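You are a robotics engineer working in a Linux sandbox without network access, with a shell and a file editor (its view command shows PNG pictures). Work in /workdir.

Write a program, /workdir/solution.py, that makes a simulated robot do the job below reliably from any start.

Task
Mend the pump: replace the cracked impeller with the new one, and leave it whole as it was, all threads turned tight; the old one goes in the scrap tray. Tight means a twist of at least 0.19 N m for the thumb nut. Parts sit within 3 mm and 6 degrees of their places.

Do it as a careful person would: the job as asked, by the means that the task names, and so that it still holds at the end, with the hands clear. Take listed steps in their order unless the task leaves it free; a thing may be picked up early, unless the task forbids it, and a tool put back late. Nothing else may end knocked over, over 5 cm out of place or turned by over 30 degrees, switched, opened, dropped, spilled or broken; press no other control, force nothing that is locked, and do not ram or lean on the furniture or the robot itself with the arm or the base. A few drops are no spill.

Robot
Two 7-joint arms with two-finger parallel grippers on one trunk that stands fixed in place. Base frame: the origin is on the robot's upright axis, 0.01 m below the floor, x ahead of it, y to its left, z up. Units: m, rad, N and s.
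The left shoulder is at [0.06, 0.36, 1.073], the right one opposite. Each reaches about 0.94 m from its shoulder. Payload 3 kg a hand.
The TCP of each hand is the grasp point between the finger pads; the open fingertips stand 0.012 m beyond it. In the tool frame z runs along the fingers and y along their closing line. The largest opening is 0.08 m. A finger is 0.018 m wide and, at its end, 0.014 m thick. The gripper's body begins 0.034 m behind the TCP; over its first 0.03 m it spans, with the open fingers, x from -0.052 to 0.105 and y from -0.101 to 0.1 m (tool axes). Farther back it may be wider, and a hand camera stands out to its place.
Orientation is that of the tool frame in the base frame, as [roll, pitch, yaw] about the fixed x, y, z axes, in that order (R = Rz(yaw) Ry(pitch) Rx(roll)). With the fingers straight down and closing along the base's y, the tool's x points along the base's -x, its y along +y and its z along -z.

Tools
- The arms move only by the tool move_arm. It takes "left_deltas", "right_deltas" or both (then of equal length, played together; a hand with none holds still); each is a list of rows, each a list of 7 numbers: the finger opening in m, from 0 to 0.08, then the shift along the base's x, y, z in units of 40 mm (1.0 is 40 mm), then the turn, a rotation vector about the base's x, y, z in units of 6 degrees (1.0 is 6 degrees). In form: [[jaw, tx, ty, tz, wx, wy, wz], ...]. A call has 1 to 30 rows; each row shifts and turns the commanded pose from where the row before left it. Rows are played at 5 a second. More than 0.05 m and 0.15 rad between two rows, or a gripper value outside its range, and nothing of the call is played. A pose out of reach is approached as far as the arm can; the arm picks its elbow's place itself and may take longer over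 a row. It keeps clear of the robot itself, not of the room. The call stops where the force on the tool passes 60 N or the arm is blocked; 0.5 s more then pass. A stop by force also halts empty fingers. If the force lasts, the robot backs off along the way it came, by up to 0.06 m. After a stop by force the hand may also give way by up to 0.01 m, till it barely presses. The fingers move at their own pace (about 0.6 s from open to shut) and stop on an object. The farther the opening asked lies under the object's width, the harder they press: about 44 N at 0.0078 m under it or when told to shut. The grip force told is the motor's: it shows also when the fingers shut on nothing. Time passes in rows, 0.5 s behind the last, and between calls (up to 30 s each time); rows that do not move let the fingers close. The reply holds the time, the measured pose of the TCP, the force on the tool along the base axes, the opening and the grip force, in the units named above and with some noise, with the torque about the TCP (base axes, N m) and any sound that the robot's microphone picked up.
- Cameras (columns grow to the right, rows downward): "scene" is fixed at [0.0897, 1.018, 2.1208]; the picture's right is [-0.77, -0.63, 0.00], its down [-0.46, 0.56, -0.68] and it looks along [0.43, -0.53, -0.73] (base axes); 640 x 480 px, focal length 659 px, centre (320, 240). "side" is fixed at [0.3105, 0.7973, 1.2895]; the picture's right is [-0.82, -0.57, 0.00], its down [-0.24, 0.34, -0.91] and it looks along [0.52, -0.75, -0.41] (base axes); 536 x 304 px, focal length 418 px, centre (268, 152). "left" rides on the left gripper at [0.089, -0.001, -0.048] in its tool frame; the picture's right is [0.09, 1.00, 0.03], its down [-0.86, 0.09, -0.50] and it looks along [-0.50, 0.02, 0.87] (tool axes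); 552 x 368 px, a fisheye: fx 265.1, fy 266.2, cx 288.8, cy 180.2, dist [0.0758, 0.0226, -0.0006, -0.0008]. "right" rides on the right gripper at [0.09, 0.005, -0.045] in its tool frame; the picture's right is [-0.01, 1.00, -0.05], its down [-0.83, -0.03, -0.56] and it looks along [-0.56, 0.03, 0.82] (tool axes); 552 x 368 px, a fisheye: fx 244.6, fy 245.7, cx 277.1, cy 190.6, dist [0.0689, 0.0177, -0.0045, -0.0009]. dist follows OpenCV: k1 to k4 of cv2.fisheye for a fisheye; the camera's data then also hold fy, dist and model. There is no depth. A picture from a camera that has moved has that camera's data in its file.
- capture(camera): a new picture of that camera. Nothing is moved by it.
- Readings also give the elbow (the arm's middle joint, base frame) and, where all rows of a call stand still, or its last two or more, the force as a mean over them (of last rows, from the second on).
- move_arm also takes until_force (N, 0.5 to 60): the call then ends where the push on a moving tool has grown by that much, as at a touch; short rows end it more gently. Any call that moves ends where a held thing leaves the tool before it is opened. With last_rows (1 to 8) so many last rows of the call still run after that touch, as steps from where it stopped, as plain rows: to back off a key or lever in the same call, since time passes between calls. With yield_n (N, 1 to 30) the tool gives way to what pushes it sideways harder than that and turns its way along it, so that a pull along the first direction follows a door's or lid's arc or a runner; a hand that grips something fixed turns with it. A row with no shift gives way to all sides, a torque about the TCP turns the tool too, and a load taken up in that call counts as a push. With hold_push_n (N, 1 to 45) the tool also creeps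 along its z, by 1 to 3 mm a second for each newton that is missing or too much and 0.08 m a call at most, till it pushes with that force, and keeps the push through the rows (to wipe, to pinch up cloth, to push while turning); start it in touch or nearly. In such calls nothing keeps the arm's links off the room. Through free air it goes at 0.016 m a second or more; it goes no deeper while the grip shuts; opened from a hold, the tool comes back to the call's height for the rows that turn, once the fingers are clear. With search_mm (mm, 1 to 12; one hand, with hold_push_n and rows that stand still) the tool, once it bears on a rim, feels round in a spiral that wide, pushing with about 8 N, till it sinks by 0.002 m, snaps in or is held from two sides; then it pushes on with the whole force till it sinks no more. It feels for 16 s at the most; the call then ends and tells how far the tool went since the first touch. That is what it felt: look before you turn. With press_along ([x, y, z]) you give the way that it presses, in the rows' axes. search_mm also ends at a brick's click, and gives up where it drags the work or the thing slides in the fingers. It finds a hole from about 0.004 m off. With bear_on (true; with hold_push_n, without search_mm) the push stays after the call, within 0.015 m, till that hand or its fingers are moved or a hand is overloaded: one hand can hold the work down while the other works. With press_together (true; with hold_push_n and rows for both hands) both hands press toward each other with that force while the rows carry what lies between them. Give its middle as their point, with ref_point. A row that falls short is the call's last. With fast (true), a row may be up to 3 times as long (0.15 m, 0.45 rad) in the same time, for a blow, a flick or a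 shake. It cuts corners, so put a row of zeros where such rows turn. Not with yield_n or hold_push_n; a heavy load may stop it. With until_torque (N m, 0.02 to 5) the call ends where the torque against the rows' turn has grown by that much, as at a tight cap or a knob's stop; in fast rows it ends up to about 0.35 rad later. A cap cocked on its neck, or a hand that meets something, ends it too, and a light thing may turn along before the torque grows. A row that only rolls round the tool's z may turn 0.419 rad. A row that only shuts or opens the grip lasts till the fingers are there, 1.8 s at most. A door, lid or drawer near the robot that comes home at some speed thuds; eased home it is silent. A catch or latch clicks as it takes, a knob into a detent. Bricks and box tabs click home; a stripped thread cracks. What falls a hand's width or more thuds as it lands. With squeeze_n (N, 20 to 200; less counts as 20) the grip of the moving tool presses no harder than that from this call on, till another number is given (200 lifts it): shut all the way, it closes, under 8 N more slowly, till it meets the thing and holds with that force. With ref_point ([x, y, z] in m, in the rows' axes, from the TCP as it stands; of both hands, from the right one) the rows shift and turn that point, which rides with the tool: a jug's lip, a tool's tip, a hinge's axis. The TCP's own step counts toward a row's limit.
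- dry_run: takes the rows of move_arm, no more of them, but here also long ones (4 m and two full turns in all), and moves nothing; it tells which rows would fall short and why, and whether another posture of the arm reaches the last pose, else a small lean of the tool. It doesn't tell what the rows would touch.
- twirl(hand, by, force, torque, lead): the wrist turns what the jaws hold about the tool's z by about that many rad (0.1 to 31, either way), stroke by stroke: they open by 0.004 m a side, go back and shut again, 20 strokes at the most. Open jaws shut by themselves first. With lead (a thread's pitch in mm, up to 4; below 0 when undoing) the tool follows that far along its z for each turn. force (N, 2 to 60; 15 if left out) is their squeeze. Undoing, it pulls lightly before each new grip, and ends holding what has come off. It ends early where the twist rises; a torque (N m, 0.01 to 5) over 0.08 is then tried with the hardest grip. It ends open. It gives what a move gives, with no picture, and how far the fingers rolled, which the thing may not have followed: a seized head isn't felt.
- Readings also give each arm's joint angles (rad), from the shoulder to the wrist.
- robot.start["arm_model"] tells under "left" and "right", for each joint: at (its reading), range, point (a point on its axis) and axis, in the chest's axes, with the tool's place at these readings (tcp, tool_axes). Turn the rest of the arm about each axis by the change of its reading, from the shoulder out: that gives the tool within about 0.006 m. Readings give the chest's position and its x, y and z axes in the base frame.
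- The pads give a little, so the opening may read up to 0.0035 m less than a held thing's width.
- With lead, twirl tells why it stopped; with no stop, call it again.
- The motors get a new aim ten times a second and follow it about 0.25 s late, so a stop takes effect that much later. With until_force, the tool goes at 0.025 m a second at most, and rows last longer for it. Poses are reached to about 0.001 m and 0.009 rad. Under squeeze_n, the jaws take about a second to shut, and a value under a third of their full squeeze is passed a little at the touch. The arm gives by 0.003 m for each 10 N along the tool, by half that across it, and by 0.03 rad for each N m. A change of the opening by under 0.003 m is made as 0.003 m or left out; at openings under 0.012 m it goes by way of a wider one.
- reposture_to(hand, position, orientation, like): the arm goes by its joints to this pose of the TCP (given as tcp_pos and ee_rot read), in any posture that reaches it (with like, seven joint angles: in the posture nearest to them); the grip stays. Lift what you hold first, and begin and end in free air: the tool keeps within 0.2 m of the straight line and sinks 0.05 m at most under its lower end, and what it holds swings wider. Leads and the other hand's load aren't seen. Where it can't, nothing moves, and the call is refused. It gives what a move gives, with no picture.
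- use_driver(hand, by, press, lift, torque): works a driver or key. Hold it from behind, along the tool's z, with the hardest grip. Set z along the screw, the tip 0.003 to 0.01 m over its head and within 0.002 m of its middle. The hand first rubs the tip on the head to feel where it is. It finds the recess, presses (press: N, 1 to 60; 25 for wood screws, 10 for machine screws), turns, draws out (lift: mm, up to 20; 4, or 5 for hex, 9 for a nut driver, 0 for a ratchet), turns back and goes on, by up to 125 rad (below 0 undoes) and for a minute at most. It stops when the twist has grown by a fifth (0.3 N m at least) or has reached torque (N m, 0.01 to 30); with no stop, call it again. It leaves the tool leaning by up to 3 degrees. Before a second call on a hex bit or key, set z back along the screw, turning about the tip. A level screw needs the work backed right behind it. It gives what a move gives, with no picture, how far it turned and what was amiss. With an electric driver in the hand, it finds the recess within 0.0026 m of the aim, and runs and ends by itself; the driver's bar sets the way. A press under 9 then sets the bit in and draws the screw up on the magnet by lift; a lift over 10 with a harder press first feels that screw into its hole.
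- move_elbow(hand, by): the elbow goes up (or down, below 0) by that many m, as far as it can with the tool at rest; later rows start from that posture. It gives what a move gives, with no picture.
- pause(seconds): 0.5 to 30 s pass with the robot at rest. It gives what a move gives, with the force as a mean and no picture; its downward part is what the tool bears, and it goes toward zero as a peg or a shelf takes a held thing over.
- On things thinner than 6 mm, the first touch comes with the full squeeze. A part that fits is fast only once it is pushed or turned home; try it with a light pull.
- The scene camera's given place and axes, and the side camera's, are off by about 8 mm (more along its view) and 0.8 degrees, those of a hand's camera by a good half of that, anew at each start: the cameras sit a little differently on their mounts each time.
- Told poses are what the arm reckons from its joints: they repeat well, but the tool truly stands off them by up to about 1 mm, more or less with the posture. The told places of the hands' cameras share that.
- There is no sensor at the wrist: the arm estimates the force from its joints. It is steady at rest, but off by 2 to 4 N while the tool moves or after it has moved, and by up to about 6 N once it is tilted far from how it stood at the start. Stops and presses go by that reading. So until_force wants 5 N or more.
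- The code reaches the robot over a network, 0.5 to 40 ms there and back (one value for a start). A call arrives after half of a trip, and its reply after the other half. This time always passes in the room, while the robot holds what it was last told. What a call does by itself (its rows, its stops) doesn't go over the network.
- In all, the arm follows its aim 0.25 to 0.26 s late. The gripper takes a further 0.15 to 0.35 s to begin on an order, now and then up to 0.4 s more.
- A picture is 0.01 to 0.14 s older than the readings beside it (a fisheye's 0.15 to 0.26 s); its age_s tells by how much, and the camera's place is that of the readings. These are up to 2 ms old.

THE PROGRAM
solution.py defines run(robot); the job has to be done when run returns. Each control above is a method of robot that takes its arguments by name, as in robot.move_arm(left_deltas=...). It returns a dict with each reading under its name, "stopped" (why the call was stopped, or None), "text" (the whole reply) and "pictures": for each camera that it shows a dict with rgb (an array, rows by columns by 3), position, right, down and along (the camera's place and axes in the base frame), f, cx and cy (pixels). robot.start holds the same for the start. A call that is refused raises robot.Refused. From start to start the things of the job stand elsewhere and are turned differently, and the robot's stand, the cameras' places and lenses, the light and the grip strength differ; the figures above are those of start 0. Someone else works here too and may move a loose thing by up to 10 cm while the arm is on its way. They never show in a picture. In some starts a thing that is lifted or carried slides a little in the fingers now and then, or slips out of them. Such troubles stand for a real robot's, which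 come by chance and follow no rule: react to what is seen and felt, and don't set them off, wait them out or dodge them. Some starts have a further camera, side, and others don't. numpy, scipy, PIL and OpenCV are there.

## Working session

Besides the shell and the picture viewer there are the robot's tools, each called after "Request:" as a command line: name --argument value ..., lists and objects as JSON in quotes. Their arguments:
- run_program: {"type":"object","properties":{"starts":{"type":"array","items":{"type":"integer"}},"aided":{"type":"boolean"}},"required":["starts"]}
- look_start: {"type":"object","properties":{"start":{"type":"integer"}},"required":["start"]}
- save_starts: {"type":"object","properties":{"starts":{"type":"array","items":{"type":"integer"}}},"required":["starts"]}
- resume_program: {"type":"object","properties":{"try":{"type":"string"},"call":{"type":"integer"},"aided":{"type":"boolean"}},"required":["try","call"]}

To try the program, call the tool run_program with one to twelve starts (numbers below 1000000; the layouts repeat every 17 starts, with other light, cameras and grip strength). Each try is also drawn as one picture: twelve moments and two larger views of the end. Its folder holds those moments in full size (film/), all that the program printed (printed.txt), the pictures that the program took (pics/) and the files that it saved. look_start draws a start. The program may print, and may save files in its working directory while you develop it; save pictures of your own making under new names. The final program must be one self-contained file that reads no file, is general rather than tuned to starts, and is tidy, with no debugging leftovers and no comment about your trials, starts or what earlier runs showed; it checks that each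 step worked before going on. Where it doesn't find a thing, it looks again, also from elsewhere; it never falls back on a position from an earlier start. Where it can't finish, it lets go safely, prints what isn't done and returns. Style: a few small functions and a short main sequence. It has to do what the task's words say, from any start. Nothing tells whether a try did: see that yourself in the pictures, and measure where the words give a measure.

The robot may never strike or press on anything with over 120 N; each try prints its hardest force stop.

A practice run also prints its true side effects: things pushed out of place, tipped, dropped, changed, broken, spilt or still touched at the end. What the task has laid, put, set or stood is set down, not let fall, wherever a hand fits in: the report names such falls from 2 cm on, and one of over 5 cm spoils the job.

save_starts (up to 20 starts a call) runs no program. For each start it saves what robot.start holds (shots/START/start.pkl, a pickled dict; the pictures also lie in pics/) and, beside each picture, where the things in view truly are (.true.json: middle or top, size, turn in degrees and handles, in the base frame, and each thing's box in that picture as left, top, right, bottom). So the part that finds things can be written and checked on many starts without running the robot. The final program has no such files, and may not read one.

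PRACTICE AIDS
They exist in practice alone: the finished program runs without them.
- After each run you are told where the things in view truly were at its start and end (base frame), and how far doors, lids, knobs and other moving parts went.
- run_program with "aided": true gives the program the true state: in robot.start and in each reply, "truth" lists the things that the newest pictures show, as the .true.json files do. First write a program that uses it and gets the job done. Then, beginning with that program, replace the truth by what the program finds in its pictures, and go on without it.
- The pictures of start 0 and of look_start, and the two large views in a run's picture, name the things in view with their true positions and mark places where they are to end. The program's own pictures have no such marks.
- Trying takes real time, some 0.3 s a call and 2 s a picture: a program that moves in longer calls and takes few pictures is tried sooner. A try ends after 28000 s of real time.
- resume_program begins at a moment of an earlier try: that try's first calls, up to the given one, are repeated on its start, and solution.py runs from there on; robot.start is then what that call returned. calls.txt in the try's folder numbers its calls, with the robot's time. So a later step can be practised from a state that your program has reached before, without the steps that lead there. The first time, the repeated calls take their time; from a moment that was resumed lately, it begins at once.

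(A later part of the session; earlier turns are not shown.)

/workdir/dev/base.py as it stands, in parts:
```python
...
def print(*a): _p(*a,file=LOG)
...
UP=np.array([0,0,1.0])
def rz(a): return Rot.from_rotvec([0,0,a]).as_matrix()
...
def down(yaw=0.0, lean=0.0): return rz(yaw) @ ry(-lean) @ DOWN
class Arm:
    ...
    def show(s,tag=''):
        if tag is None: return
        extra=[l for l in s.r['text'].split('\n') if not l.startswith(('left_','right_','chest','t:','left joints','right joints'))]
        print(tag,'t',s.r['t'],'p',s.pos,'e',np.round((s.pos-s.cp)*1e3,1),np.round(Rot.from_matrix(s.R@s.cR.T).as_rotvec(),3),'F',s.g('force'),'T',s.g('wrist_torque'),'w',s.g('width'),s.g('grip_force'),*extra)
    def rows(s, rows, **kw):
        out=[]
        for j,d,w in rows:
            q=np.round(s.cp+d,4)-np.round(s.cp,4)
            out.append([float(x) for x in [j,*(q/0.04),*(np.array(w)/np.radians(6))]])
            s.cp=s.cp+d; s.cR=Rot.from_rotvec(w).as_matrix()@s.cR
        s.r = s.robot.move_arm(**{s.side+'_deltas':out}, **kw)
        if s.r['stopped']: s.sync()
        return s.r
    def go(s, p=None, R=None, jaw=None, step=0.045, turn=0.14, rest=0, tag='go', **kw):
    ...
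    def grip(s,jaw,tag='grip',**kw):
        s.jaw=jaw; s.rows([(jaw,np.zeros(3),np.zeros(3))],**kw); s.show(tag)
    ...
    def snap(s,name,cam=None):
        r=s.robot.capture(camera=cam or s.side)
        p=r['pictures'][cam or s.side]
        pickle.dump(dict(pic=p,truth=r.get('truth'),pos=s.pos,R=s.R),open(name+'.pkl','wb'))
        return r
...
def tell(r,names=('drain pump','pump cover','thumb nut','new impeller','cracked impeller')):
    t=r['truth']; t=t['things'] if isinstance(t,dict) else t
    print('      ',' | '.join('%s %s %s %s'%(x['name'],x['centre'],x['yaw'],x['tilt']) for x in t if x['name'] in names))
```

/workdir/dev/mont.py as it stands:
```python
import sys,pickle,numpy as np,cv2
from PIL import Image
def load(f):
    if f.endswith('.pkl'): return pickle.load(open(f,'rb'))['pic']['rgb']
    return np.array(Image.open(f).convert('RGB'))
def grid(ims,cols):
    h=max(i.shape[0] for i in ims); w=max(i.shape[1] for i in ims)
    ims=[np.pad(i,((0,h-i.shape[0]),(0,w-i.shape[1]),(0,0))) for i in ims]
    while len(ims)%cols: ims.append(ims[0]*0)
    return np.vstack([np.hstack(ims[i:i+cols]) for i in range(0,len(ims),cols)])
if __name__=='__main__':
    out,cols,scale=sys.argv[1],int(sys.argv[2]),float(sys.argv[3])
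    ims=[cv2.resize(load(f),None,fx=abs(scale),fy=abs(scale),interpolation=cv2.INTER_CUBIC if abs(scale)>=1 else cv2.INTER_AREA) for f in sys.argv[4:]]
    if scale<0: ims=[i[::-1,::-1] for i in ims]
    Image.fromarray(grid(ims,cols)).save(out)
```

```bash
cd /workdir; cut -c1-230 runs/006_start1/log.txt | grep -v "^go"
```

```text
first t 10.5 p [0.6665 0.3097 0.8992] e [-0.5 -0.3 -0.1] [-0.004  0.     0.004] F [ 0.  -0.7 -0.5] T [-0.09 -0.12  0.05] w 0.0244 28.2
strokes 4 t 20.8 p [0.6658 0.31   0.9002] e [-1.2 -0.   0.2] [-0.002  0.     0.002] F [-2.6  1.2 -0.6] T [-0.16 -0.06  0.2 ] w 0.025 28.2
  pull t 22.1 p [0.6671 0.3101 0.9033] e [0.1 0.1 0.3] [-0.002  0.     0.002] F [ 0.2  1.3 -2.6] T [-0.2  -0.03  0.01] w 0.033 0.0
lift t 23.4 p [0.6668 0.3101 0.9196] e [-0.2  0.1 -0.4] [-0.001  0.002  0.002] F [ 0.3  0.9 -2.5] T [-0.1  -0.09 -0.03] w 0.033 0.0
       drain pump [0.703, 0.273, 0.847] -51.0 0 | new impeller [0.649, 0.066, 0.816] 11.0 0 | pump cover [0.699, 0.27, 0.896] -51.0 0 | thumb nut [0.666, 0.31, 0.892] -33.0 0 | thumb nut [0.732, 0.229, 0.891] -51.0 0
set t 29.0 p [0.5598 0.2684 0.8106] e [0. 0. 0.] [0. 0. 0.] F [-0.4  0.4  0.3] T [-0.14 -0.07  0.17] w 0.033 0.1 stopped in row 9 (left hand): the force on the tool changed by as much as was asked; the commanded pose now lies on t
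grip t 29.9 p [0.5597 0.2683 0.8106] e [-0.1 -0.1  0. ] [-0.    -0.002  0.   ] F [-0.2  0.5 -0.1] T [-0.17 -0.08  0.18] w 0.04 0.0
       drain pump [0.703, 0.273, 0.847] -51.0 0 | new impeller [0.649, 0.066, 0.816] 11.0 0 | pump cover [0.699, 0.27, 0.896] -51.0 0 | thumb nut [0.666, 0.31, 0.892] -33.0 0 | thumb nut [0.732, 0.229, 0.891] -51.0 0
first t 39.6 p [0.7326 0.2288 0.8991] e [ 0.6  0.8 -0.2] [-0.004 -0.005  0.01 ] F [ 2.4  1.3 -2.8] T [-0.36 -0.17  0.1 ] w 0.0244 28.2
strokes 4 t 50.1 p [0.7316 0.2288 0.9004] e [-0.4  0.8  0.4] [-0.002 -0.002  0.003] F [-2.2  1.2 -2.5] T [-0.19 -0.2   0.  ] w 0.0249 28.0
  pull t 51.4 p [0.732  0.2287 0.9028] e [ 0.   0.7 -0.2] [-0.002 -0.002  0.004] F [-1.8  0.7 -2.5] T [-0.24 -0.23 -0.04] w 0.0329 0.1
lift t 52.7 p [0.7322 0.2287 0.9201] e [0.2 0.7 0.1] [-0.002 -0.004  0.004] F [ 0.7  1.2 -0.8] T [-0.21  0.01  0.01] w 0.0329 0.1
       drain pump [0.703, 0.273, 0.847] -51.0 0 | new impeller [0.649, 0.066, 0.816] 11.0 0 | pump cover [0.699, 0.27, 0.896] -51.0 0 | thumb nut [0.666, 0.31, 0.892] -34.0 0 | thumb nut [0.732, 0.229, 0.892] -34.0 0
set t 58.8 p [0.5601 0.3195 0.8105] e [0. 0. 0.] [0. 0. 0.] F [ 0.9  2.  -1.6] T [-0.26  0.05  0.07] w 0.0329 0.1 stopped in row 10 (left hand): the force on the tool changed by as much as was asked; the commanded pose now lies on
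grip t 59.7 p [0.5601 0.3194 0.8106] e [ 0.  -0.1  0.1] [-0.    -0.    -0.001] F [ 1.2  1.4 -1.6] T [-0.24  0.12  0.08] w 0.0399 0.1
       drain pump [0.703, 0.273, 0.847] -51.0 0 | new impeller [0.649, 0.066, 0.816] 11.0 0 | pump cover [0.699, 0.27, 0.896] -51.0 0 | thumb nut [0.666, 0.31, 0.892] -34.0 0 | thumb nut [0.732, 0.229, 0.892] -34.0 0
grip t 67.4 p [0.7002 0.2696 0.9066] e [ 0.2  0.6 -0.4] [-0.    -0.005 -0.001] F [-0.7  0.2 -0.6] T [-0.11 -0.07  0.19] w 0.0384 28.7
cover up t 68.7 p [0.6994 0.269  0.9077] e [0. 0. 0.] [0. 0. 0.] F [-2.8  0.  -2.2] T [-0.17 -0.24  0.02] w 0.0384 28.8 stopped in row 4 (left hand): the force on the tool changed by as much as was asked; the commanded pose now li
       drain pump [0.703, 0.272, 0.847] -51.0 0 | new impeller [0.649, 0.066, 0.816] 11.0 0 | pump cover [0.699, 0.27, 0.897] -51.0 0 | thumb nut [0.665, 0.309, 0.892] -34.0 0 | thumb nut [0.731, 0.228, 0.892] -34.0 0
       drain pump [0.698, 0.275, 0.872] 15.0 0 | new impeller [0.649, 0.066, 0.816] 11.0 0 | pump cover [0.701, 0.27, 0.922] 16.0 0 | thumb nut [0.649, 0.256, 0.917] 32.0 0 | thumb nut [0.75, 0.283, 0.917] 31.0 0
set cover t 75.4 p [0.6011 0.4391 0.9119] e [0. 0. 0.] [0. 0. 0.] F [  0.6   2.7 -19.6] T [-0.28 -0.16  0.  ] w 0.0352 25.4 stops so far: 1, the hardest at 60 N stopped in row 3 (left hand): the force on the tool changed by as muc
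grip t 76.5 p [0.6014 0.4392 0.9122] e [0.3 0.1 0.3] [0. 0. 0.] F [-0.3  1.5 -2. ] T [-0.16 -0.09  0.1 ] w 0.0603 0.1 stops so far: 1, the hardest at 60 N
       drain pump [0.602, 0.444, 0.847] -22.0 0 | new impeller [0.649, 0.066, 0.816] 11.0 0 | pump cover [0.601, 0.44, 0.896] -22.0 0 | thumb nut [0.552, 0.459, 0.892] -5.0 0 | thumb nut [0.648, 0.419, 0.892] -5.0 0 | cracked impe
       drain pump [0.602, 0.444, 0.847] -22.0 0 | new impeller [0.649, 0.066, 0.816] 11.0 0 | pump cover [0.601, 0.44, 0.896] -22.0 0 | thumb nut [0.552, 0.459, 0.892] -5.0 0 | thumb nut [0.648, 0.419, 0.892] -5.0 0
       drain pump [0.602, 0.444, 0.847] -22.0 0 | new impeller [0.649, 0.066, 0.816] 11.0 0 | pump cover [0.601, 0.44, 0.896] -22.0 0 | thumb nut [0.552, 0.459, 0.892] -5.0 0 | thumb nut [0.648, 0.419, 0.892] -5.0 0
       drain pump [0.602, 0.444, 0.847] -22.0 0 | new impeller [0.649, 0.066, 0.816] 11.0 0 | pump cover [0.601, 0.44, 0.896] -22.0 0 | thumb nut [0.552, 0.459, 0.892] -5.0 0 | thumb nut [0.648, 0.419, 0.892] -5.0 0
at hub t 85.0 p [0.7    0.2687 0.891 ] e [ 0.  -0.3  0. ] [-0.004 -0.006 -0.001] F [ 0.8 -0.6 -0.8] T [-0.02  0.13  0.16] w 0.0349 0.1 stops so far: 1, the hardest at 60 N
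grip t 86.1 p [0.7001 0.2687 0.8909] e [ 0.1 -0.3 -0.1] [-0.004 -0.006 -0.001] F [ 0.7 -0.6 -0.9] T [-0.01  0.11  0.16] w 0.0 36.5 stops so far: 1, the hardest at 60 N
       drain pump [0.602, 0.444, 0.847] -22.0 0 | new impeller [0.649, 0.066, 0.816] 11.0 0 | pump cover [0.601, 0.44, 0.896] -22.0 0 | thumb nut [0.552, 0.459, 0.892] -5.0 0 | thumb nut [0.648, 0.419, 0.892] -5.0 0
  pull imp t 86.9 p [0.7001 0.269  0.8936] e [ 0.1  0.  -0.4] [-0.002 -0.004 -0.002] F [ 1.6 -0.5 -2.3] T [-0.04  0.18  0.12] w 0.0 37.3 stops so far: 1, the hardest at 60 N
  pull imp t 87.6 p [0.7    0.2689 0.8972] e [ 0.  -0.1  0.2] [-0.004 -0.006 -0.002] F [ 1.6 -0.3 -2.3] T [-0.06  0.09  0.13] w 0.0 36.5 stops so far: 1, the hardest at 60 N
  pull imp t 88.3 p [0.6999 0.2692 0.8998] e [-0.1  0.2 -0.2] [-0.003 -0.005 -0.002] F [ 0.8 -0.5 -0.9] T [-0.1   0.03  0.19] w 0.0 36.8 stops so far: 1, the hardest at 60 N
  pull imp t 89.1 p [0.7    0.269  0.9031] e [0.  0.  0.1] [-0.004 -0.006 -0.002] F [-0.1 -0.3 -0.9] T [-0.17 -0.06  0.03] w 0.0 37.1 stops so far: 1, the hardest at 60 N
  pull imp t 89.8 p [0.7    0.269  0.9067] e [0.  0.  0.7] [-0.004 -0.006 -0.002] F [-0.7  0.2 -0.7] T [-0.22 -0.02 -0.06] w 0.0 36.9 stops so far: 1, the hardest at 60 N
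  pull imp t 90.5 p [0.6998 0.269  0.9092] e [-0.2  0.   0.2] [-0.004 -0.006 -0.002] F [-0.5 -0.2 -0.4] T [-0.04 -0.03 -0.03] w 0.0 37.3 stops so far: 1, the hardest at 60 N
  pull imp t 91.2 p [0.6997 0.2693 0.9115] e [-0.3  0.3 -0.5] [-0.004 -0.006 -0.002] F [-0.4  0.2 -0.3] T [-0.18 -0.03 -0.05] w 0.0 36.6 stops so far: 1, the hardest at 60 N
  pull imp t 92.0 p [0.6999 0.2691 0.9148] e [-0.1  0.1 -0.2] [-0.004 -0.006 -0.002] F [-0.2  0.3 -0.6] T [-0.2  -0.06 -0.01] w 0.0 36.4 stops so far: 1, the hardest at 60 N
       drain pump [0.602, 0.444, 0.847] -22.0 0 | new impeller [0.649, 0.066, 0.816] 11.0 0 | pump cover [0.601, 0.44, 0.896] -22.0 0 | thumb nut [0.552, 0.459, 0.892] -5.0 0 | thumb nut [0.648, 0.419, 0.892] -5.0 0
       drain pump [0.602, 0.444, 0.847] -22.0 0 | new impeller [0.649, 0.066, 0.816] 11.0 0 | pump cover [0.601, 0.44, 0.896] -22.0 0 | thumb nut [0.552, 0.459, 0.892] -5.0 0 | thumb nut [0.648, 0.419, 0.892] -5.0 0
       drain pump [0.602, 0.444, 0.847] -22.0 0 | new impeller [0.649, 0.066, 0.816] 11.0 0 | pump cover [0.601, 0.44, 0.896] -22.0 0 | thumb nut [0.552, 0.459, 0.892] -5.0 0 | thumb nut [0.648, 0.419, 0.892] -5.0 0
       drain pump [0.602, 0.444, 0.847] -22.0 0 | new impeller [0.649, 0.066, 0.816] 11.0 0 | pump cover [0.601, 0.44, 0.896] -22.0 0 | thumb nut [0.552, 0.459, 0.892] -5.0 0 | thumb nut [0.648, 0.419, 0.892] -5.0 0
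```

```bash
cd /workdir && for f in dev/base.py solution.py; do sed -i 's/            s.cp=s.cp+d; s.cR=Rot/            s.jaw=j; s.cp=s.cp+d; s.cR=Rot/' $f; done; grep -n "s.jaw=j;" solution.py
```

```text
34:            s.jaw=j; s.cp=s.cp+d; s.cR=Rot.from_rotvec(w).as_matrix()@s.cR
```

Request:
run_program --starts '[1,11]' --aided true

```text
start 1: the program ran to its end; ended at 281 s after 120 calls; force stops 0; side effects: dp worn is still touched; picture: runs/007_start1/film.png
truly, at the start (base frame, m): drain pump middle [0.704, 0.273, 0.847], turned -51.0 degrees; new impeller middle [0.649, 0.066, 0.816], turned 11.0 degrees; pump cover middle [0.7, 0.269, 0.896], turned -51.0 degrees; thumb nut middle [0.667, 0.31, 0.891], turned -51.0 degrees; thumb nut middle [0.732, 0.228, 0.891], turned -51.0 degrees; scrap tray top [0.748, 0.051, 0.802], turned -86.0 degrees; scrap tray middle [0.748, 0.051, 0.811], turned -86.0 degrees; blue work board middle [0.676, 0.241, 0.794], turned -80.0 degrees
truly, at the end (base frame, m): drain pump middle [0.704, 0.272, 0.847], turned -51.0 degrees; new impeller middle [0.649, 0.066, 0.816], turned 11.0 degrees; pump cover middle [0.6, 0.44, 0.817], turned 0.0 degrees; thumb nut middle [0.559, 0.269, 0.806], turned 148.0 degrees; thumb nut middle [0.56, 0.319, 0.806], turned 146.0 degrees; cracked impeller middle [0.55, 0.085, 1.043], turned -180.0 degrees; scrap tray top [0.748, 0.051, 0.802], turned -86.0 degrees; blue work board middle [0.675, 0.241, 0.794], turned -80.0 degrees; scrap tray middle [0.748, 0.051, 0.811], turned -86.0 degrees

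start 11: the program ran to its end; ended at 282 s after 120 calls; force stops 0; side effects: dp worn is still touched; picture: runs/007_start11/film.png
truly, at the start (base frame, m): drain pump middle [0.735, 0.276, 0.78], turned -98.0 degrees; new impeller middle [0.736, 0.052, 0.749], turned -40.0 degrees; pump cover middle [0.73, 0.277, 0.829], turned -98.0 degrees; thumb nut middle [0.737, 0.327, 0.824], turned -98.0 degrees; thumb nut middle [0.723, 0.227, 0.824], turned -98.0 degrees; scrap tray top [0.87, -0.043, 0.735], turned -141.0 degrees; scrap tray middle [0.87, -0.043, 0.744], turned -141.0 degrees; blue work board middle [0.792, 0.157, 0.726], turned -84.0 degrees
truly, at the end (base frame, m): drain pump middle [0.735, 0.276, 0.78], turned -98.0 degrees; new impeller middle [0.736, 0.052, 0.749], turned -40.0 degrees; pump cover middle [0.63, 0.45, 0.747], turned 0.0 degrees; thumb nut middle [0.59, 0.276, 0.73], turned 33.0 degrees; thumb nut middle [0.591, 0.327, 0.73], turned 34.0 degrees; cracked impeller middle [0.55, 0.084, 1.044], turned -180.0 degrees; scrap tray top [0.87, -0.043, 0.735], turned -141.0 degrees; blue work board middle [0.792, 0.157, 0.726], turned -84.0 degrees
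```

```bash
cd /workdir; cut -c1-170 runs/007_start1/log.txt | grep -v "^go\|drain pump"; grep "pull imp\|at hub" runs/007_start11/log.txt | cut -c1-170
```

```text
first t 10.5 p [0.6667 0.3097 0.8993] e [-0.3 -0.3  0. ] [-0.001 -0.002 -0.001] F [-0.3 -1.2 -0.8] T [-0.06 -0.13  0.07] w 0.0244 28.2
strokes 4 t 20.6 p [0.6667 0.31   0.9002] e [-0.3 -0.   0.2] [ 0.002 -0.     0.004] F [ 0.2  0.8 -1.7] T [-0.24 -0.02  0.13] w 0.0249 27.5
  pull t 21.4 p [0.6667 0.31   0.9002] e [-0.3 -0.  -2.8] [0.001 0.002 0.001] F [ 2.1 -0.2 -8.9] T [-0.18 -0.05  0.12] w 0.0249 28.0
strokes 7 t 32.6 p [0.6669 0.3101 0.9012] e [-0.1  0.1  0.4] [ 0.006 -0.    -0.001] F [-0.6 -0.6 -0.9] T [ 0.03 -0.09  0.  ] w 0.0244 28.3
  pull t 33.4 p [0.6669 0.3101 0.9013] e [-0.1  0.1 -2.5] [ 0.006 -0.    -0.005] F [ 1.3 -1.  -7.7] T [ 0.06 -0.12  0.02] w 0.0244 28.2
strokes 10 t 44.4 p [0.6671 0.3102 0.9019] e [0.1 0.2 0.3] [ 0.    -0.002  0.004] F [-0.2 -0.8 -0.1] T [-0.3  -0.07  0.03] w 0.0248 27.9
  pull t 45.1 p [0.6671 0.3102 0.9019] e [ 0.1  0.2 -2.7] [ 0.    -0.002  0.001] F [ 1.7 -1.1 -7.7] T [-0.3  -0.13  0.04] w 0.0248 27.9
strokes 13 t 56.2 p [0.6666 0.3101 0.9028] e [-0.4  0.1  0.4] [-0.002 -0.002  0.006] F [0.6 0.5 0.6] T [-0.18  0.11 -0.08] w 0.0246 27.2
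  pull t 56.9 p [0.6666 0.3101 0.9028] e [-0.4  0.1 -2.6] [-0.001 -0.002  0.003] F [ 2.6  0.8 -6.5] T [-0.2   0.09 -0.08] w 0.0246 27.3
strokes 16 t 68.2 p [0.6672 0.3103 0.9036] e [0.2 0.3 0.4] [-0.004  0.    -0.001] F [-1.5  0.8 -0.2] T [-0.07 -0.25 -0.02] w 0.0244 27.4
  pull t 68.9 p [0.6672 0.3103 0.9036] e [ 0.2  0.3 -2.6] [-0.004  0.    -0.004] F [ 0.2 -0.3 -7.4] T [-0.06 -0.31 -0.01] w 0.0244 27.4
strokes 19 t 80.5 p [0.6673 0.3102 0.9043] e [0.3 0.2 0.3] [-0.004 -0.002  0.004] F [ 2.1  0.6 -2.5] T [-0.15 -0.07  0.04] w 0.0248 28.0
  pull t 81.2 p [0.667  0.3102 0.9044] e [ 0.   0.2 -2.6] [-0.004 -0.002  0.004] F [ 3.4 -0.3 -8.4] T [-0.12 -0.17  0.06] w 0.0248 28.4
strokes 22 t 92.3 p [0.6669 0.3102 0.9047] e [-0.1  0.2 -0. ] [ 0.    -0.001  0.006] F [-0.2  1.6  0.5] T [-0.44 -0.19  0.13] w 0.0244 27.2
  pull t 93.0 p [0.6669 0.3102 0.9047] e [-0.1  0.2 -3. ] [ 0.    -0.002  0.003] F [ 0.7  1.5 -7. ] T [-0.41 -0.26  0.14] w 0.0244 27.6
strokes 25 t 104.5 p [0.6671 0.3099 0.9055] e [ 0.1 -0.1 -0. ] [0.002 0.002 0.004] F [-1.2 -0.2 -0.4] T [ 0.1  -0.11  0.18] w 0.0248 27.4
  pull t 105.2 p [0.6672 0.31   0.909 ] e [ 0.2 -0.   0.5] [-0.001  0.     0.001] F [-1.3  0.3 -0.9] T [-0.07 -0.13  0.1 ] w 0.0248 27.0
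lift t 106.5 p [0.6666 0.3095 0.9254] e [-0.4 -0.5 -0.1] [-0.001  0.     0.001] F [ 0.4  0.1 -2.2] T [-0.16  0.03  0.07] w 0.0248 27.2
set t 111.9 p [0.5593 0.2688 0.8145] e [0. 0. 0.] [0. 0. 0.] F [-1.1  1.7 -1.5] T [-0.14 -0.16  0.24] w 0.0249 27.0 stopped in row 8 (left hand): the force on the tool ch
grip t 113.0 p [0.5592 0.2688 0.8144] e [-0.1  0.  -0.1] [0. 0. 0.] F [-1.2  1.1 -1.6] T [-0.08 -0.12  0.22] w 0.0399 0.0
first t 122.7 p [0.7329 0.229  0.8996] e [0.9 1.  0.3] [-0.002 -0.002  0.013] F [ 1.5  2.2 -1.9] T [-0.15 -0.17  0.08] w 0.0243 28.1
strokes 4 t 133.2 p [0.7326 0.2288 0.8999] e [ 0.6  0.8 -0.1] [ 0.002 -0.     0.008] F [-0.5  2.6 -1.5] T [-0.15  0.2   0.07] w 0.0249 28.0
  pull t 133.9 p [0.7326 0.2286 0.8999] e [ 0.6  0.6 -3.1] [ 0.001 -0.     0.004] F [ 1.   2.7 -8.1] T [-0.13  0.14  0.07] w 0.0249 28.3
strokes 7 t 144.9 p [0.7329 0.2286 0.9003] e [ 0.9  0.6 -0.5] [-0.002 -0.002  0.01 ] F [ 1.3  0.7 -0.8] T [-0.09 -0.23  0.15] w 0.0244 27.9
  pull t 145.7 p [0.7324 0.2283 0.9003] e [ 0.4  0.3 -3.5] [-0.002  0.     0.01 ] F [ 1.3  0.  -5.7] T [-0.05 -0.18  0.18] w 0.0244 27.9
strokes 10 t 158.0 p [0.7328 0.2283 0.9022] e [0.8 0.3 0.6] [-0.002 -0.004  0.006] F [ 0.7  1.1 -4. ] T [-0.13  0.11  0.11] w 0.0248 27.3
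  pull t 158.7 p [0.7328 0.2283 0.9022] e [ 0.8  0.3 -2.4] [-0.002 -0.003  0.008] F [  2.    0.6 -10.3] T [-0.13  0.1   0.15] w 0.0248 27.8
strokes 13 t 170.7 p [0.7323 0.2282 0.9024] e [0.3 0.2 0. ] [-0.002 -0.001  0.009] F [-1.7 -0.1 -0.9] T [-0.24 -0.12 -0.01] w 0.0248 27.8
  pull t 171.4 p [0.7323 0.2282 0.9025] e [ 0.3  0.2 -2.9] [ 0.    -0.002  0.006] F [ 0.2 -0.3 -7.6] T [-0.25 -0.16 -0.01] w 0.0248 27.6
strokes 16 t 182.5 p [0.7326 0.2281 0.9031] e [ 0.6  0.1 -0.1] [ 0.    -0.003  0.006] F [-1.3  3.1  0.1] T [-0.19 -0.02  0.16] w 0.0243 27.3
  pull t 183.2 p [0.7326 0.2281 0.9032] e [ 0.6  0.1 -3. ] [ 0.    -0.003  0.004] F [ 0.6  1.5 -6.8] T [-0.16 -0.05  0.17] w 0.0243 27.7
strokes 19 t 194.8 p [0.7322 0.228  0.9034] e [ 0.2 -0.  -0.6] [-0.002 -0.003  0.004] F [-1.4  1.6 -1.1] T [-0.23 -0.17  0.06] w 0.025 27.7
  pull t 195.5 p [0.7322 0.228  0.9034] e [ 0.2 -0.  -3.6] [-0.002 -0.002  0.006] F [ 0.1  1.1 -8.1] T [-0.21 -0.2   0.1 ] w 0.025 27.9
strokes 22 t 207.8 p [0.7323 0.228  0.9054] e [ 0.3 -0.   0.7] [ 0.    -0.002  0.004] F [-0.6  1.2  1.4] T [-0.26 -0.05  0.15] w 0.0243 28.2
  pull t 208.6 p [0.7323 0.228  0.9054] e [ 0.3 -0.  -2.3] [-0.001  0.     0.003] F [ 1.1  1.1 -4.8] T [-0.29 -0.1   0.15] w 0.0243 28.4
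strokes 25 t 219.6 p [0.7327 0.2281 0.9058] e [0.7 0.1 0.3] [-0.002 -0.004  0.011] F [ 0.4  0.  -0.1] T [0.03 0.16 0.07] w 0.0248 27.8
  pull t 220.3 p [0.7322 0.2282 0.9083] e [ 0.2  0.2 -0.2] [-0.002 -0.004  0.008] F [ 0.5 -0.5 -2.4] T [-0.04  0.02  0.07] w 0.0248 27.4
lift t 221.7 p [0.7326 0.2284 0.9249] e [ 0.6  0.4 -0.6] [-0.002 -0.004  0.008] F [-0.2 -0.2 -1.2] T [-0.13  0.06  0.04] w 0.0248 27.7
set t 227.5 p [0.5603 0.3188 0.815 ] e [0. 0. 0.] [0. 0. 0.] F [-0.3  0.3 -1.4] T [-0.09  0.02  0.24] w 0.0248 28.0 stopped in row 8 (left hand): the force on the tool ch
grip t 228.6 p [0.5603 0.3188 0.815 ] e [0. 0. 0.] [0. 0. 0.] F [-0.3  0.3 -1.6] T [-0.12  0.02  0.24] w 0.0398 0.0
grip t 236.2 p [0.6996 0.2697 0.9066] e [-0.4  0.7 -0.4] [-0.004  0.002  0.004] F [-0.2  1.1 -1.5] T [-0.25 -0.14  0.13] w 0.0384 28.5
cover up t 238.2 p [0.7002 0.2698 0.9372] e [0.2 0.8 0.2] [-0.003 -0.     0.006] F [-0.5  0.9 -3.3] T [-0.19 -0.17  0.22] w 0.0384 28.6
set cover t 246.0 p [0.5998 0.4396 0.8274] e [0. 0. 0.] [0. 0. 0.] F [ 0.6  1.2 -1.1] T [-0.34  0.06  0.12] w 0.0384 28.4 stopped in row 8 (left hand): the force on the t
grip t 247.1 p [0.5998 0.4396 0.8274] e [0. 0. 0.] [0. 0. 0.] F [ 0.5  0.6 -1. ] T [-0.3   0.09  0.1 ] w 0.0604 0.0
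at hub t 255.6 p [0.7001 0.2686 0.8912] e [ 0.1 -0.4  0.2] [ 0.001  0.005 -0.002] F [ 1.   2.  -3.5] T [-0.36  0.06  0.12] w 0.0349 0.2
grip t 256.8 p [0.7    0.2686 0.8911] e [ 0.  -0.4  0.1] [ 0.001  0.005 -0.002] F [ 0.8  1.6 -3.6] T [-0.33  0.04  0.13] w 0.0165 47.6
  pull imp t 257.5 p [0.6999 0.2688 0.8939] e [-0.1 -0.2 -0.1] [ 0.001  0.005 -0.002] F [ 0.1  1.5 -3.8] T [-0.31  0.02  0.05] w 0.0165 48.2
  pull imp t 258.2 p [0.6999 0.2689 0.8971] e [-0.1 -0.1  0.1] [ 0.001  0.005 -0.002] F [-0.2  1.5 -2.9] T [-0.31 -0.01  0.07] w 0.0165 48.4
  pull imp t 259.0 p [0.7001 0.2691 0.8995] e [ 0.1  0.1 -0.5] [ 0.001  0.005 -0.002] F [-0.1  1.  -2.8] T [-0.26 -0.03  0.02] w 0.0165 48.7
  pull imp t 259.7 p [0.6999 0.269  0.9027] e [-0.1  0.  -0.3] [ 0.001  0.005 -0.002] F [ 0.2  1.6 -3.6] T [-0.22 -0.04  0.05] w 0.0165 47.8
  pull imp t 260.4 p [0.6998 0.2689 0.906 ] e [-0.2 -0.1  0. ] [ 0.001  0.005 -0.002] F [-0.9  1.1 -2.7] T [-0.13 -0.17  0.03] w 0.0163 48.5
  pull imp t 261.1 p [0.7    0.2688 0.9089] e [ 0.  -0.2 -0.1] [ 0.001  0.005 -0.002] F [-1.1  0.4 -3. ] T [-0.2  -0.18 -0.03] w 0.0163 48.4
  pull imp t 261.9 p [0.7    0.2689 0.9118] e [ 0.  -0.1 -0.2] [ 0.002  0.006 -0.002] F [ 0.  -0.1 -1.3] T [-0.22  0.11 -0.01] w 0.0163 48.5
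  pull imp t 262.6 p [0.6998 0.2686 0.9154] e [-0.2 -0.4  0.4] [ 0.001  0.005 -0.002] F [-2.1  0.4 -1.4] T [-0.22 -0.18 -0.08] w 0.0163 48.0
at hub t 255.8 p [0.73   0.2771 0.8238] e [ 0.   0.1 -0.2] [-0.001  0.     0.002] F [ 0.  -1.6  0.5] T [0.21 0.11 0.26] w 0.035 0.1
  pull imp t 257.7 p [0.7301 0.2769 0.8264] e [ 0.1 -0.1 -0.6] [-0.001 -0.002  0.002] F [-0.4 -1.8 -0.6] T [0.17 0.02 0.11] w 0.016 43.7
  pull imp t 258.4 p [0.7299 0.2771 0.8292] e [-0.1  0.1 -0.8] [-0.001  0.     0.002] F [-0.4 -1.2 -0.8] T [0.11 0.17 0.18] w 0.016 44.2
  pull imp t 259.1 p [0.73   0.2768 0.8326] e [ 0.  -0.2 -0.4] [-0.001  0.     0.002] F [-0.2 -0.8 -2.1] T [0.18 0.12 0.08] w 0.016 44.0
  pull imp t 259.9 p [0.7298 0.2767 0.8352] e [-0.2 -0.3 -0.8] [-0.001  0.     0.002] F [ 0.8 -1.5 -2.1] T [ 0.21  0.13 -0.02] w 0.016 43.5
  pull imp t 260.6 p [0.73   0.2768 0.8384] e [ 0.  -0.2 -0.6] [-0.001  0.     0.002] F [ 0.8 -1.1 -1.6] T [ 0.13  0.07 -0.09] w 0.016 44.3
  pull imp t 261.3 p [0.7299 0.2767 0.8425] e [-0.1 -0.3  0.5] [-0.001 -0.002  0.002] F [ 0.8 -1.3 -0.2] T [ 0.15  0.12 -0.16] w 0.016 44.0
  pull imp t 262.0 p [0.7296 0.2769 0.8448] e [-0.4 -0.1 -0.2] [-0.001  0.     0.002] F [ 0.6 -0.2 -0.6] T [ 0.01  0.17 -0.14] w 0.016 44.0
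  pull imp t 262.8 p [0.7297 0.2769 0.8479] e [-0.3 -0.1 -0.1] [-0.001  0.     0.002] F [ 0.3 -1.1 -1.5] T [ 0.14  0.14 -0.11] w 0.016 43.9
```

```bash
cd /workdir; r=runs/007_start1; python3 dev/mont.py v/a.png 3 -1.15 $r/held0.pkl $r/coverup2.pkl $r/coverset.pkl $r/open2.pkl $r/open3.pkl $r/impup.pkl $r/empty1.pkl $r/empty3.pkl $r/under.pkl
```

```text
(no output)
```

View /workdir/v/a.png

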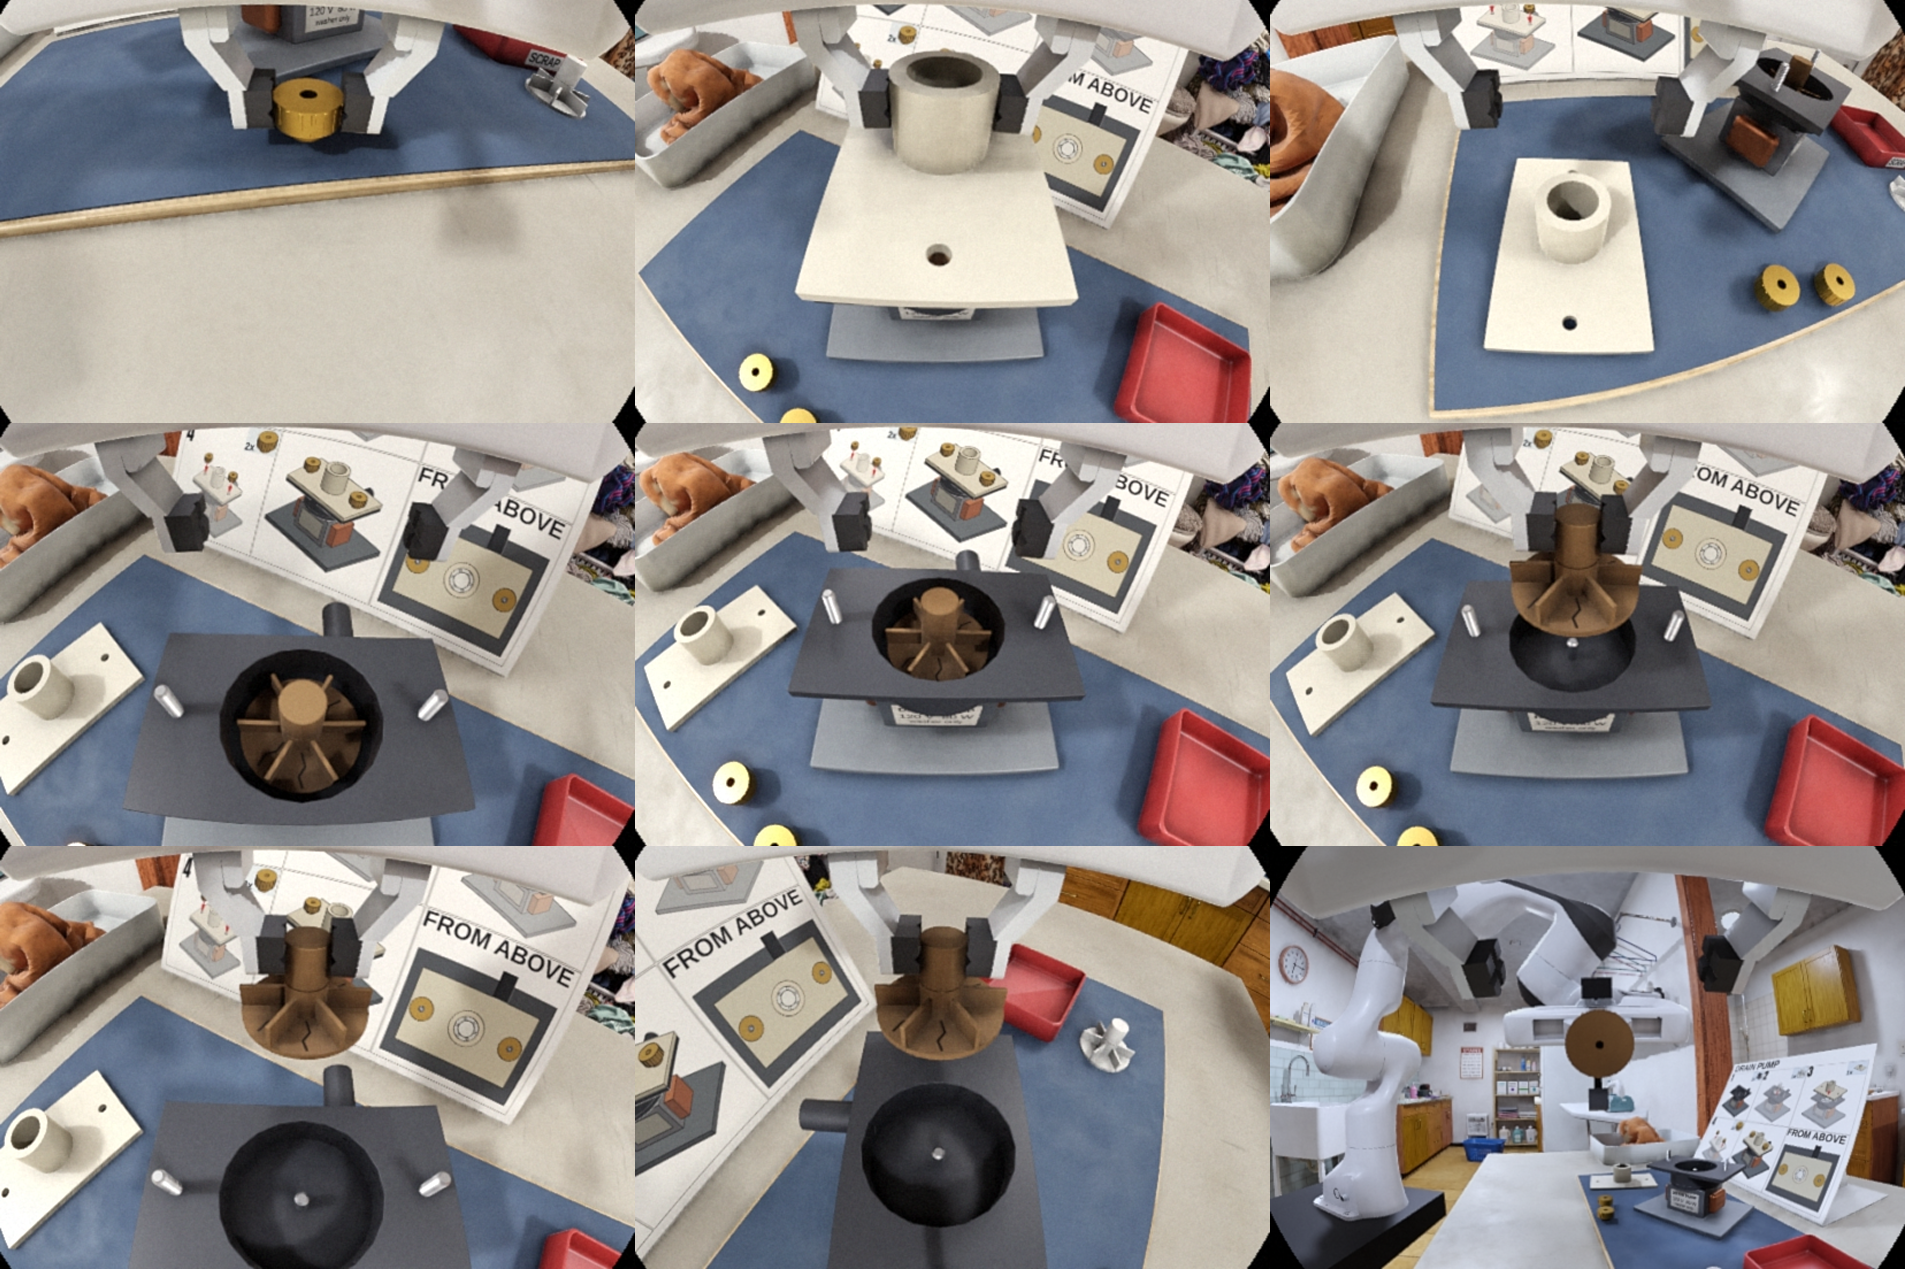

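```bash
cd /workdir; python3 - <<'EOF'
import sys; sys.path.insert(0,'dev')
from mont import *
r='runs/007_start1/'
def crop(f,x,y,h,S=420):
    im=load(r+f+'.pkl')[::-1,::-1]
    return cv2.resize(np.ascontiguousarray(im[max(0,y-h):y+h,max(0,x-h):x+h]),(S,S),interpolation=cv2.INTER_CUBIC)
ims=[crop('empty1',262,307,40),crop('empty3',263,267,40),crop('under',286,173,40),cv2.resize(load(r+'under2.pkl')[::-1,::-1][:,92:460],(420,420)),crop('open3',168,160,30),crop('held0',268,95,60),crop('coverup2',264,222,30),crop('impup',263,150,90)]
Image.fromarray(grid(ims,4)).save('v/a.png')
EOF
```

```text
(no output)
```

View /workdir/v/a.png

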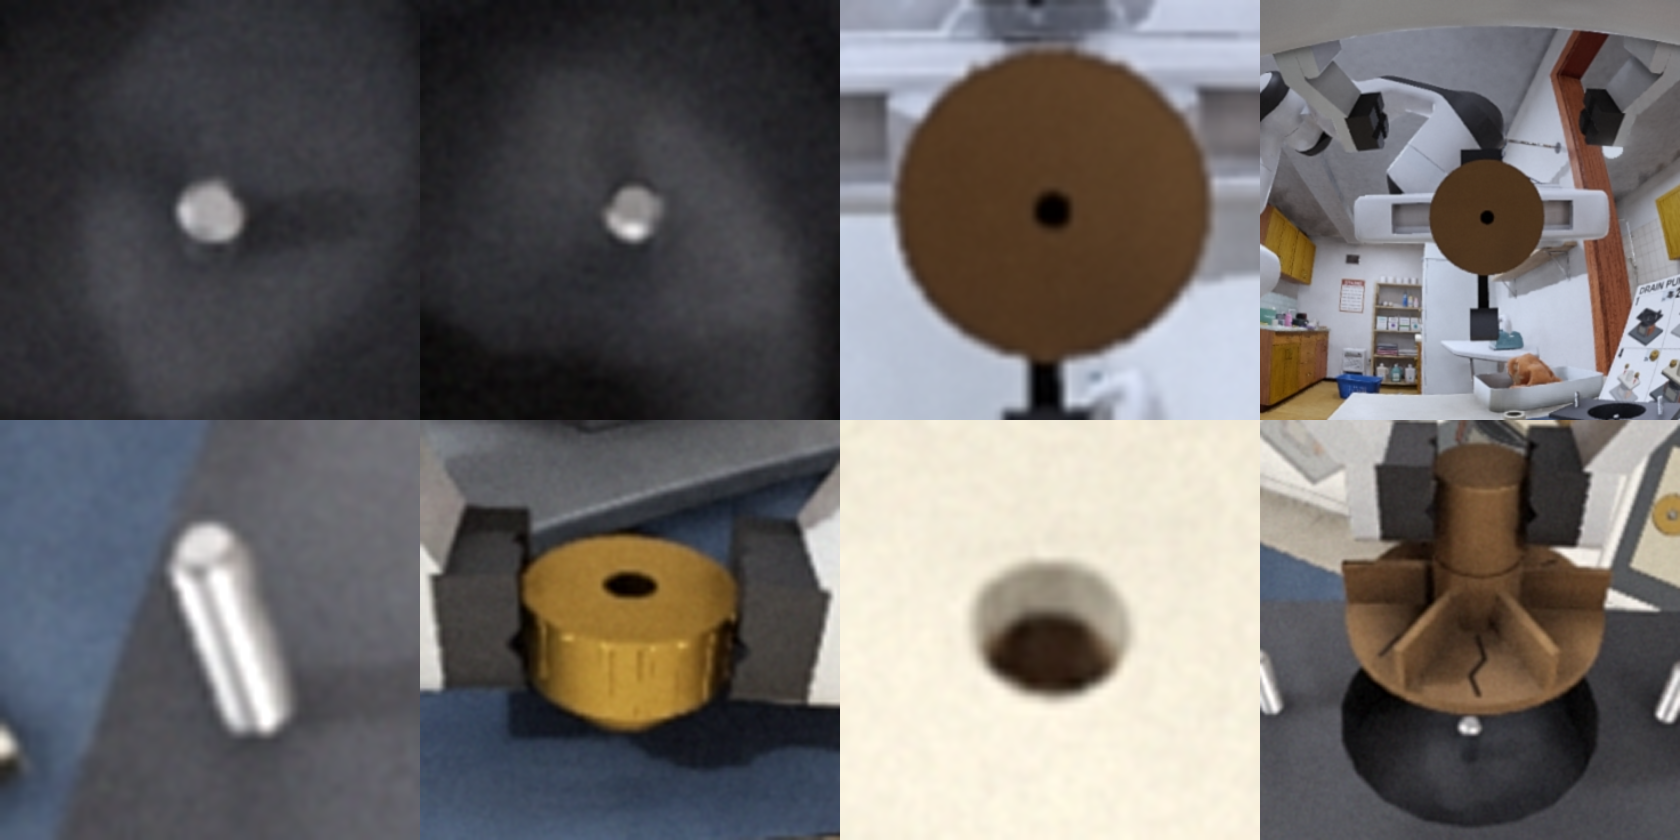

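```bash
cd /workdir; sed -n '95,112p' runs/007_start1/calls.txt | tr '\n' ';'; cat dev/base.py - > solution.py <<'EOF'
Z=np.zeros(3)
def settle(a,p,R=None,tol=0.00035):
    a.go(p,R,tag=None)
    for k in range(6):
        e=np.array(p)-a.pos
        if np.linalg.norm(e[:2])<tol: break
        a.go(a.cp+0.7*e,tag=None)
def run(robot):
    a=Arm(robot,'left')
    c=np.array([0.6997,0.2689,0.896]); top=0.915; under=0.877; board=0.798
    yaw=np.radians(39); mid=yaw-np.pi/2; h=0.82; op=0.033
    for off in ([0,0],[1,0],[0,1],[-1.5,0],[0,-1.5],[0,2.2],[2.2,0],[0,-3],[-3,0]):
        p=np.array([*c[:2],under+0.014])+rz(yaw)@np.array([*off,0])/1000
        settle(a,p+[0,0,0.024],down(yaw))
        a.go(a.cp-[0,0,0.030],step=0.002,until_force=6,tag='imp %s dz?'%off)
        print('    rel',np.round(rz(-yaw)@(a.pos-[*c[:2],under+0.014])*1e3,1))
        tell(a.snap('imp_%g_%g'%tuple(off)),('cracked impeller','drain pump'))
        a.go(a.cp+[0,0,0.03],step=0.005,tag=None)
    p=np.array([*c[:2],under+0.014]); settle(a,p+[0,0,0.024],down(yaw))
    a.go(a.cp-[0,0,0.030],step=0.002,until_force=6,tag='imp final'); a.grip(0.035); a.go(a.cp+[0,0,0.07]); tell(a.snap('impdone'))
    a.go([0.5998,0.4396,a.cp[2]],down(0),jaw=0.06); a.go([0.5998,0.4396,0.85]); settle(a,[0.5998,0.4396,0.828]); a.grip(0,squeeze_n=200)
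    a.go([0.5998,0.4396,0.95]); a.go([*c[:2],0.95],down(mid))
    for off,dy in (([0,0],0),([1,0],0),([0,1],0),([-1.7,0],0),([0,-1.7],0),([0,2.5],0),([2.5,0],0),([0,0],0.03),([0,0],0)):
        p=np.array([*c[:2],0.907])+rz(mid)@np.array([*off,0])/1000
        settle(a,p+[0,0,0.026],down(mid+dy))
        a.go(a.cp-[0,0,0.032],step=0.002,until_force=6,tag='cover %s %s'%(off,dy))
        print('    rel',np.round(rz(-mid)@(a.pos-[*c[:2],0.907])*1e3,1))
        tell(a.snap('cov_%g_%g_%g'%(*off,dy)),('pump cover','drain pump'))
        a.go(a.cp+[0,0,0.03],step=0.005,tag=None)
    a.go(a.cp-[0,0,0.034],step=0.002,until_force=6,tag='cover final'); a.grip(0.06); a.go(a.cp+[0,0,0.06]); r=a.snap('covdone'); tell(r)
    a.go([0.5593,0.2688,a.cp[2]],down(0),jaw=0.036); a.go([0.5593,0.2688,0.84]); settle(a,[0.5593,0.2688,0.8148]); a.grip(0,squeeze_n=30)
    a.go([0.5593,0.2688,0.95]); n=np.array([0.667,0.310,0.9055]); a.go([*n[:2],0.95],down(mid+h))
    for off in ([0,0],[1,0],[0,1],[-1.5,0],[0,-1.5],[0,2.2],[2.2,0],[0,-3],[0,0]):
        p=n+rz(mid+h)@np.array([*off,0])/1000
        settle(a,p+[0,0,0.014])
        a.go(a.cp-[0,0,0.022],step=0.002,until_force=6,tag='nut %s'%off)
        print('    rel',np.round(rz(-mid-h)@(a.pos-n)*1e3,1))
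        tell(a.snap('nut_%g_%g'%tuple(off)),('thumb nut','drain pump'))
        a.go(a.cp+[0,0,0.014],step=0.005,until_force=8,tag='up')
    a.go(a.cp-[0,0,0.022],step=0.002,until_force=6,tag='nut final')
    turn=[(0,Z,Z)]+[(0,-UP*0.41/6283,-UP*0.41)]*4
    back=[(op,Z,Z)]+[(op,Z,UP*0.41)]*4
    a.rows(turn); a.show('first')
    for k in range(6):
        a.rows((back+turn)*3); a.show('strokes %d'%(k*3+4)); tell(a.snap('on%d'%k),('thumb nut','drain pump'))
EOF
```

```text
95 253.3 s capture;96 255.6 s move_arm;97 256.8 s move_arm;98 256.8 s capture;99 257.5 s move_arm;100 258.2 s move_arm;101 259.0 s move_arm;102 259.7 s move_arm;103 260.4 s move_arm;104 261.1 s move_arm;105 261.9 s move_arm;106 262.6 s move_arm;107 264.5 s move_arm;108 264.5 s capture;109 265.7 s move_arm;110 265.7 s capture;111 266.6 s move_arm;112 266.7 s capture;
```

Request:
resume_program --try "007_start1" --call 107 --aided true

```text
start 1: the program ran to its end; ended at 556 s after 221 calls; force stops 0; side effects: dp nut0 is still touched; picture: runs/008_start1/film.png
truly, at the start (base frame, m): drain pump middle [0.704, 0.273, 0.847], turned -51.0 degrees; new impeller middle [0.649, 0.066, 0.816], turned 11.0 degrees; pump cover middle [0.7, 0.269, 0.896], turned -51.0 degrees; thumb nut middle [0.667, 0.31, 0.891], turned -51.0 degrees; thumb nut middle [0.732, 0.228, 0.891], turned -51.0 degrees; scrap tray top [0.748, 0.051, 0.802], turned -86.0 degrees; scrap tray middle [0.748, 0.051, 0.811], turned -86.0 degrees; blue work board middle [0.676, 0.241, 0.794], turned -80.0 degrees
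truly, at the end (base frame, m): drain pump middle [0.703, 0.273, 0.847], turned -51.0 degrees; new impeller middle [0.649, 0.066, 0.816], turned 11.0 degrees; pump cover middle [0.7, 0.269, 0.896], turned -51.0 degrees; thumb nut middle [0.666, 0.31, 0.893], turned 144.0 degrees; thumb nut middle [0.561, 0.319, 0.806], turned 146.0 degrees; scrap tray top [0.748, 0.051, 0.802], turned -86.0 degrees; blue work board middle [0.676, 0.241, 0.794], turned -80.0 degrees; drain pump leaflet middle [0.927, 0.389, 0.922], turned -81.0 degrees; scrap tray middle [0.748, 0.051, 0.811], turned -86.0 degrees; orange t-shirt middle [0.684, 0.736, 0.824], its own corners (two of the hem, then the upper outer ends) [[0.705, 0.66, 0.794], [0.682, 0.729, 0.794], [0.769, 0.805, 0.794], [0.62, 0.666, 0.794]], the middle of its top edge [0.688, 0.823, 0.798], 21% lying open; wash basin middle [0.693, 0.735, 0.817], turned 12.0 degrees
```

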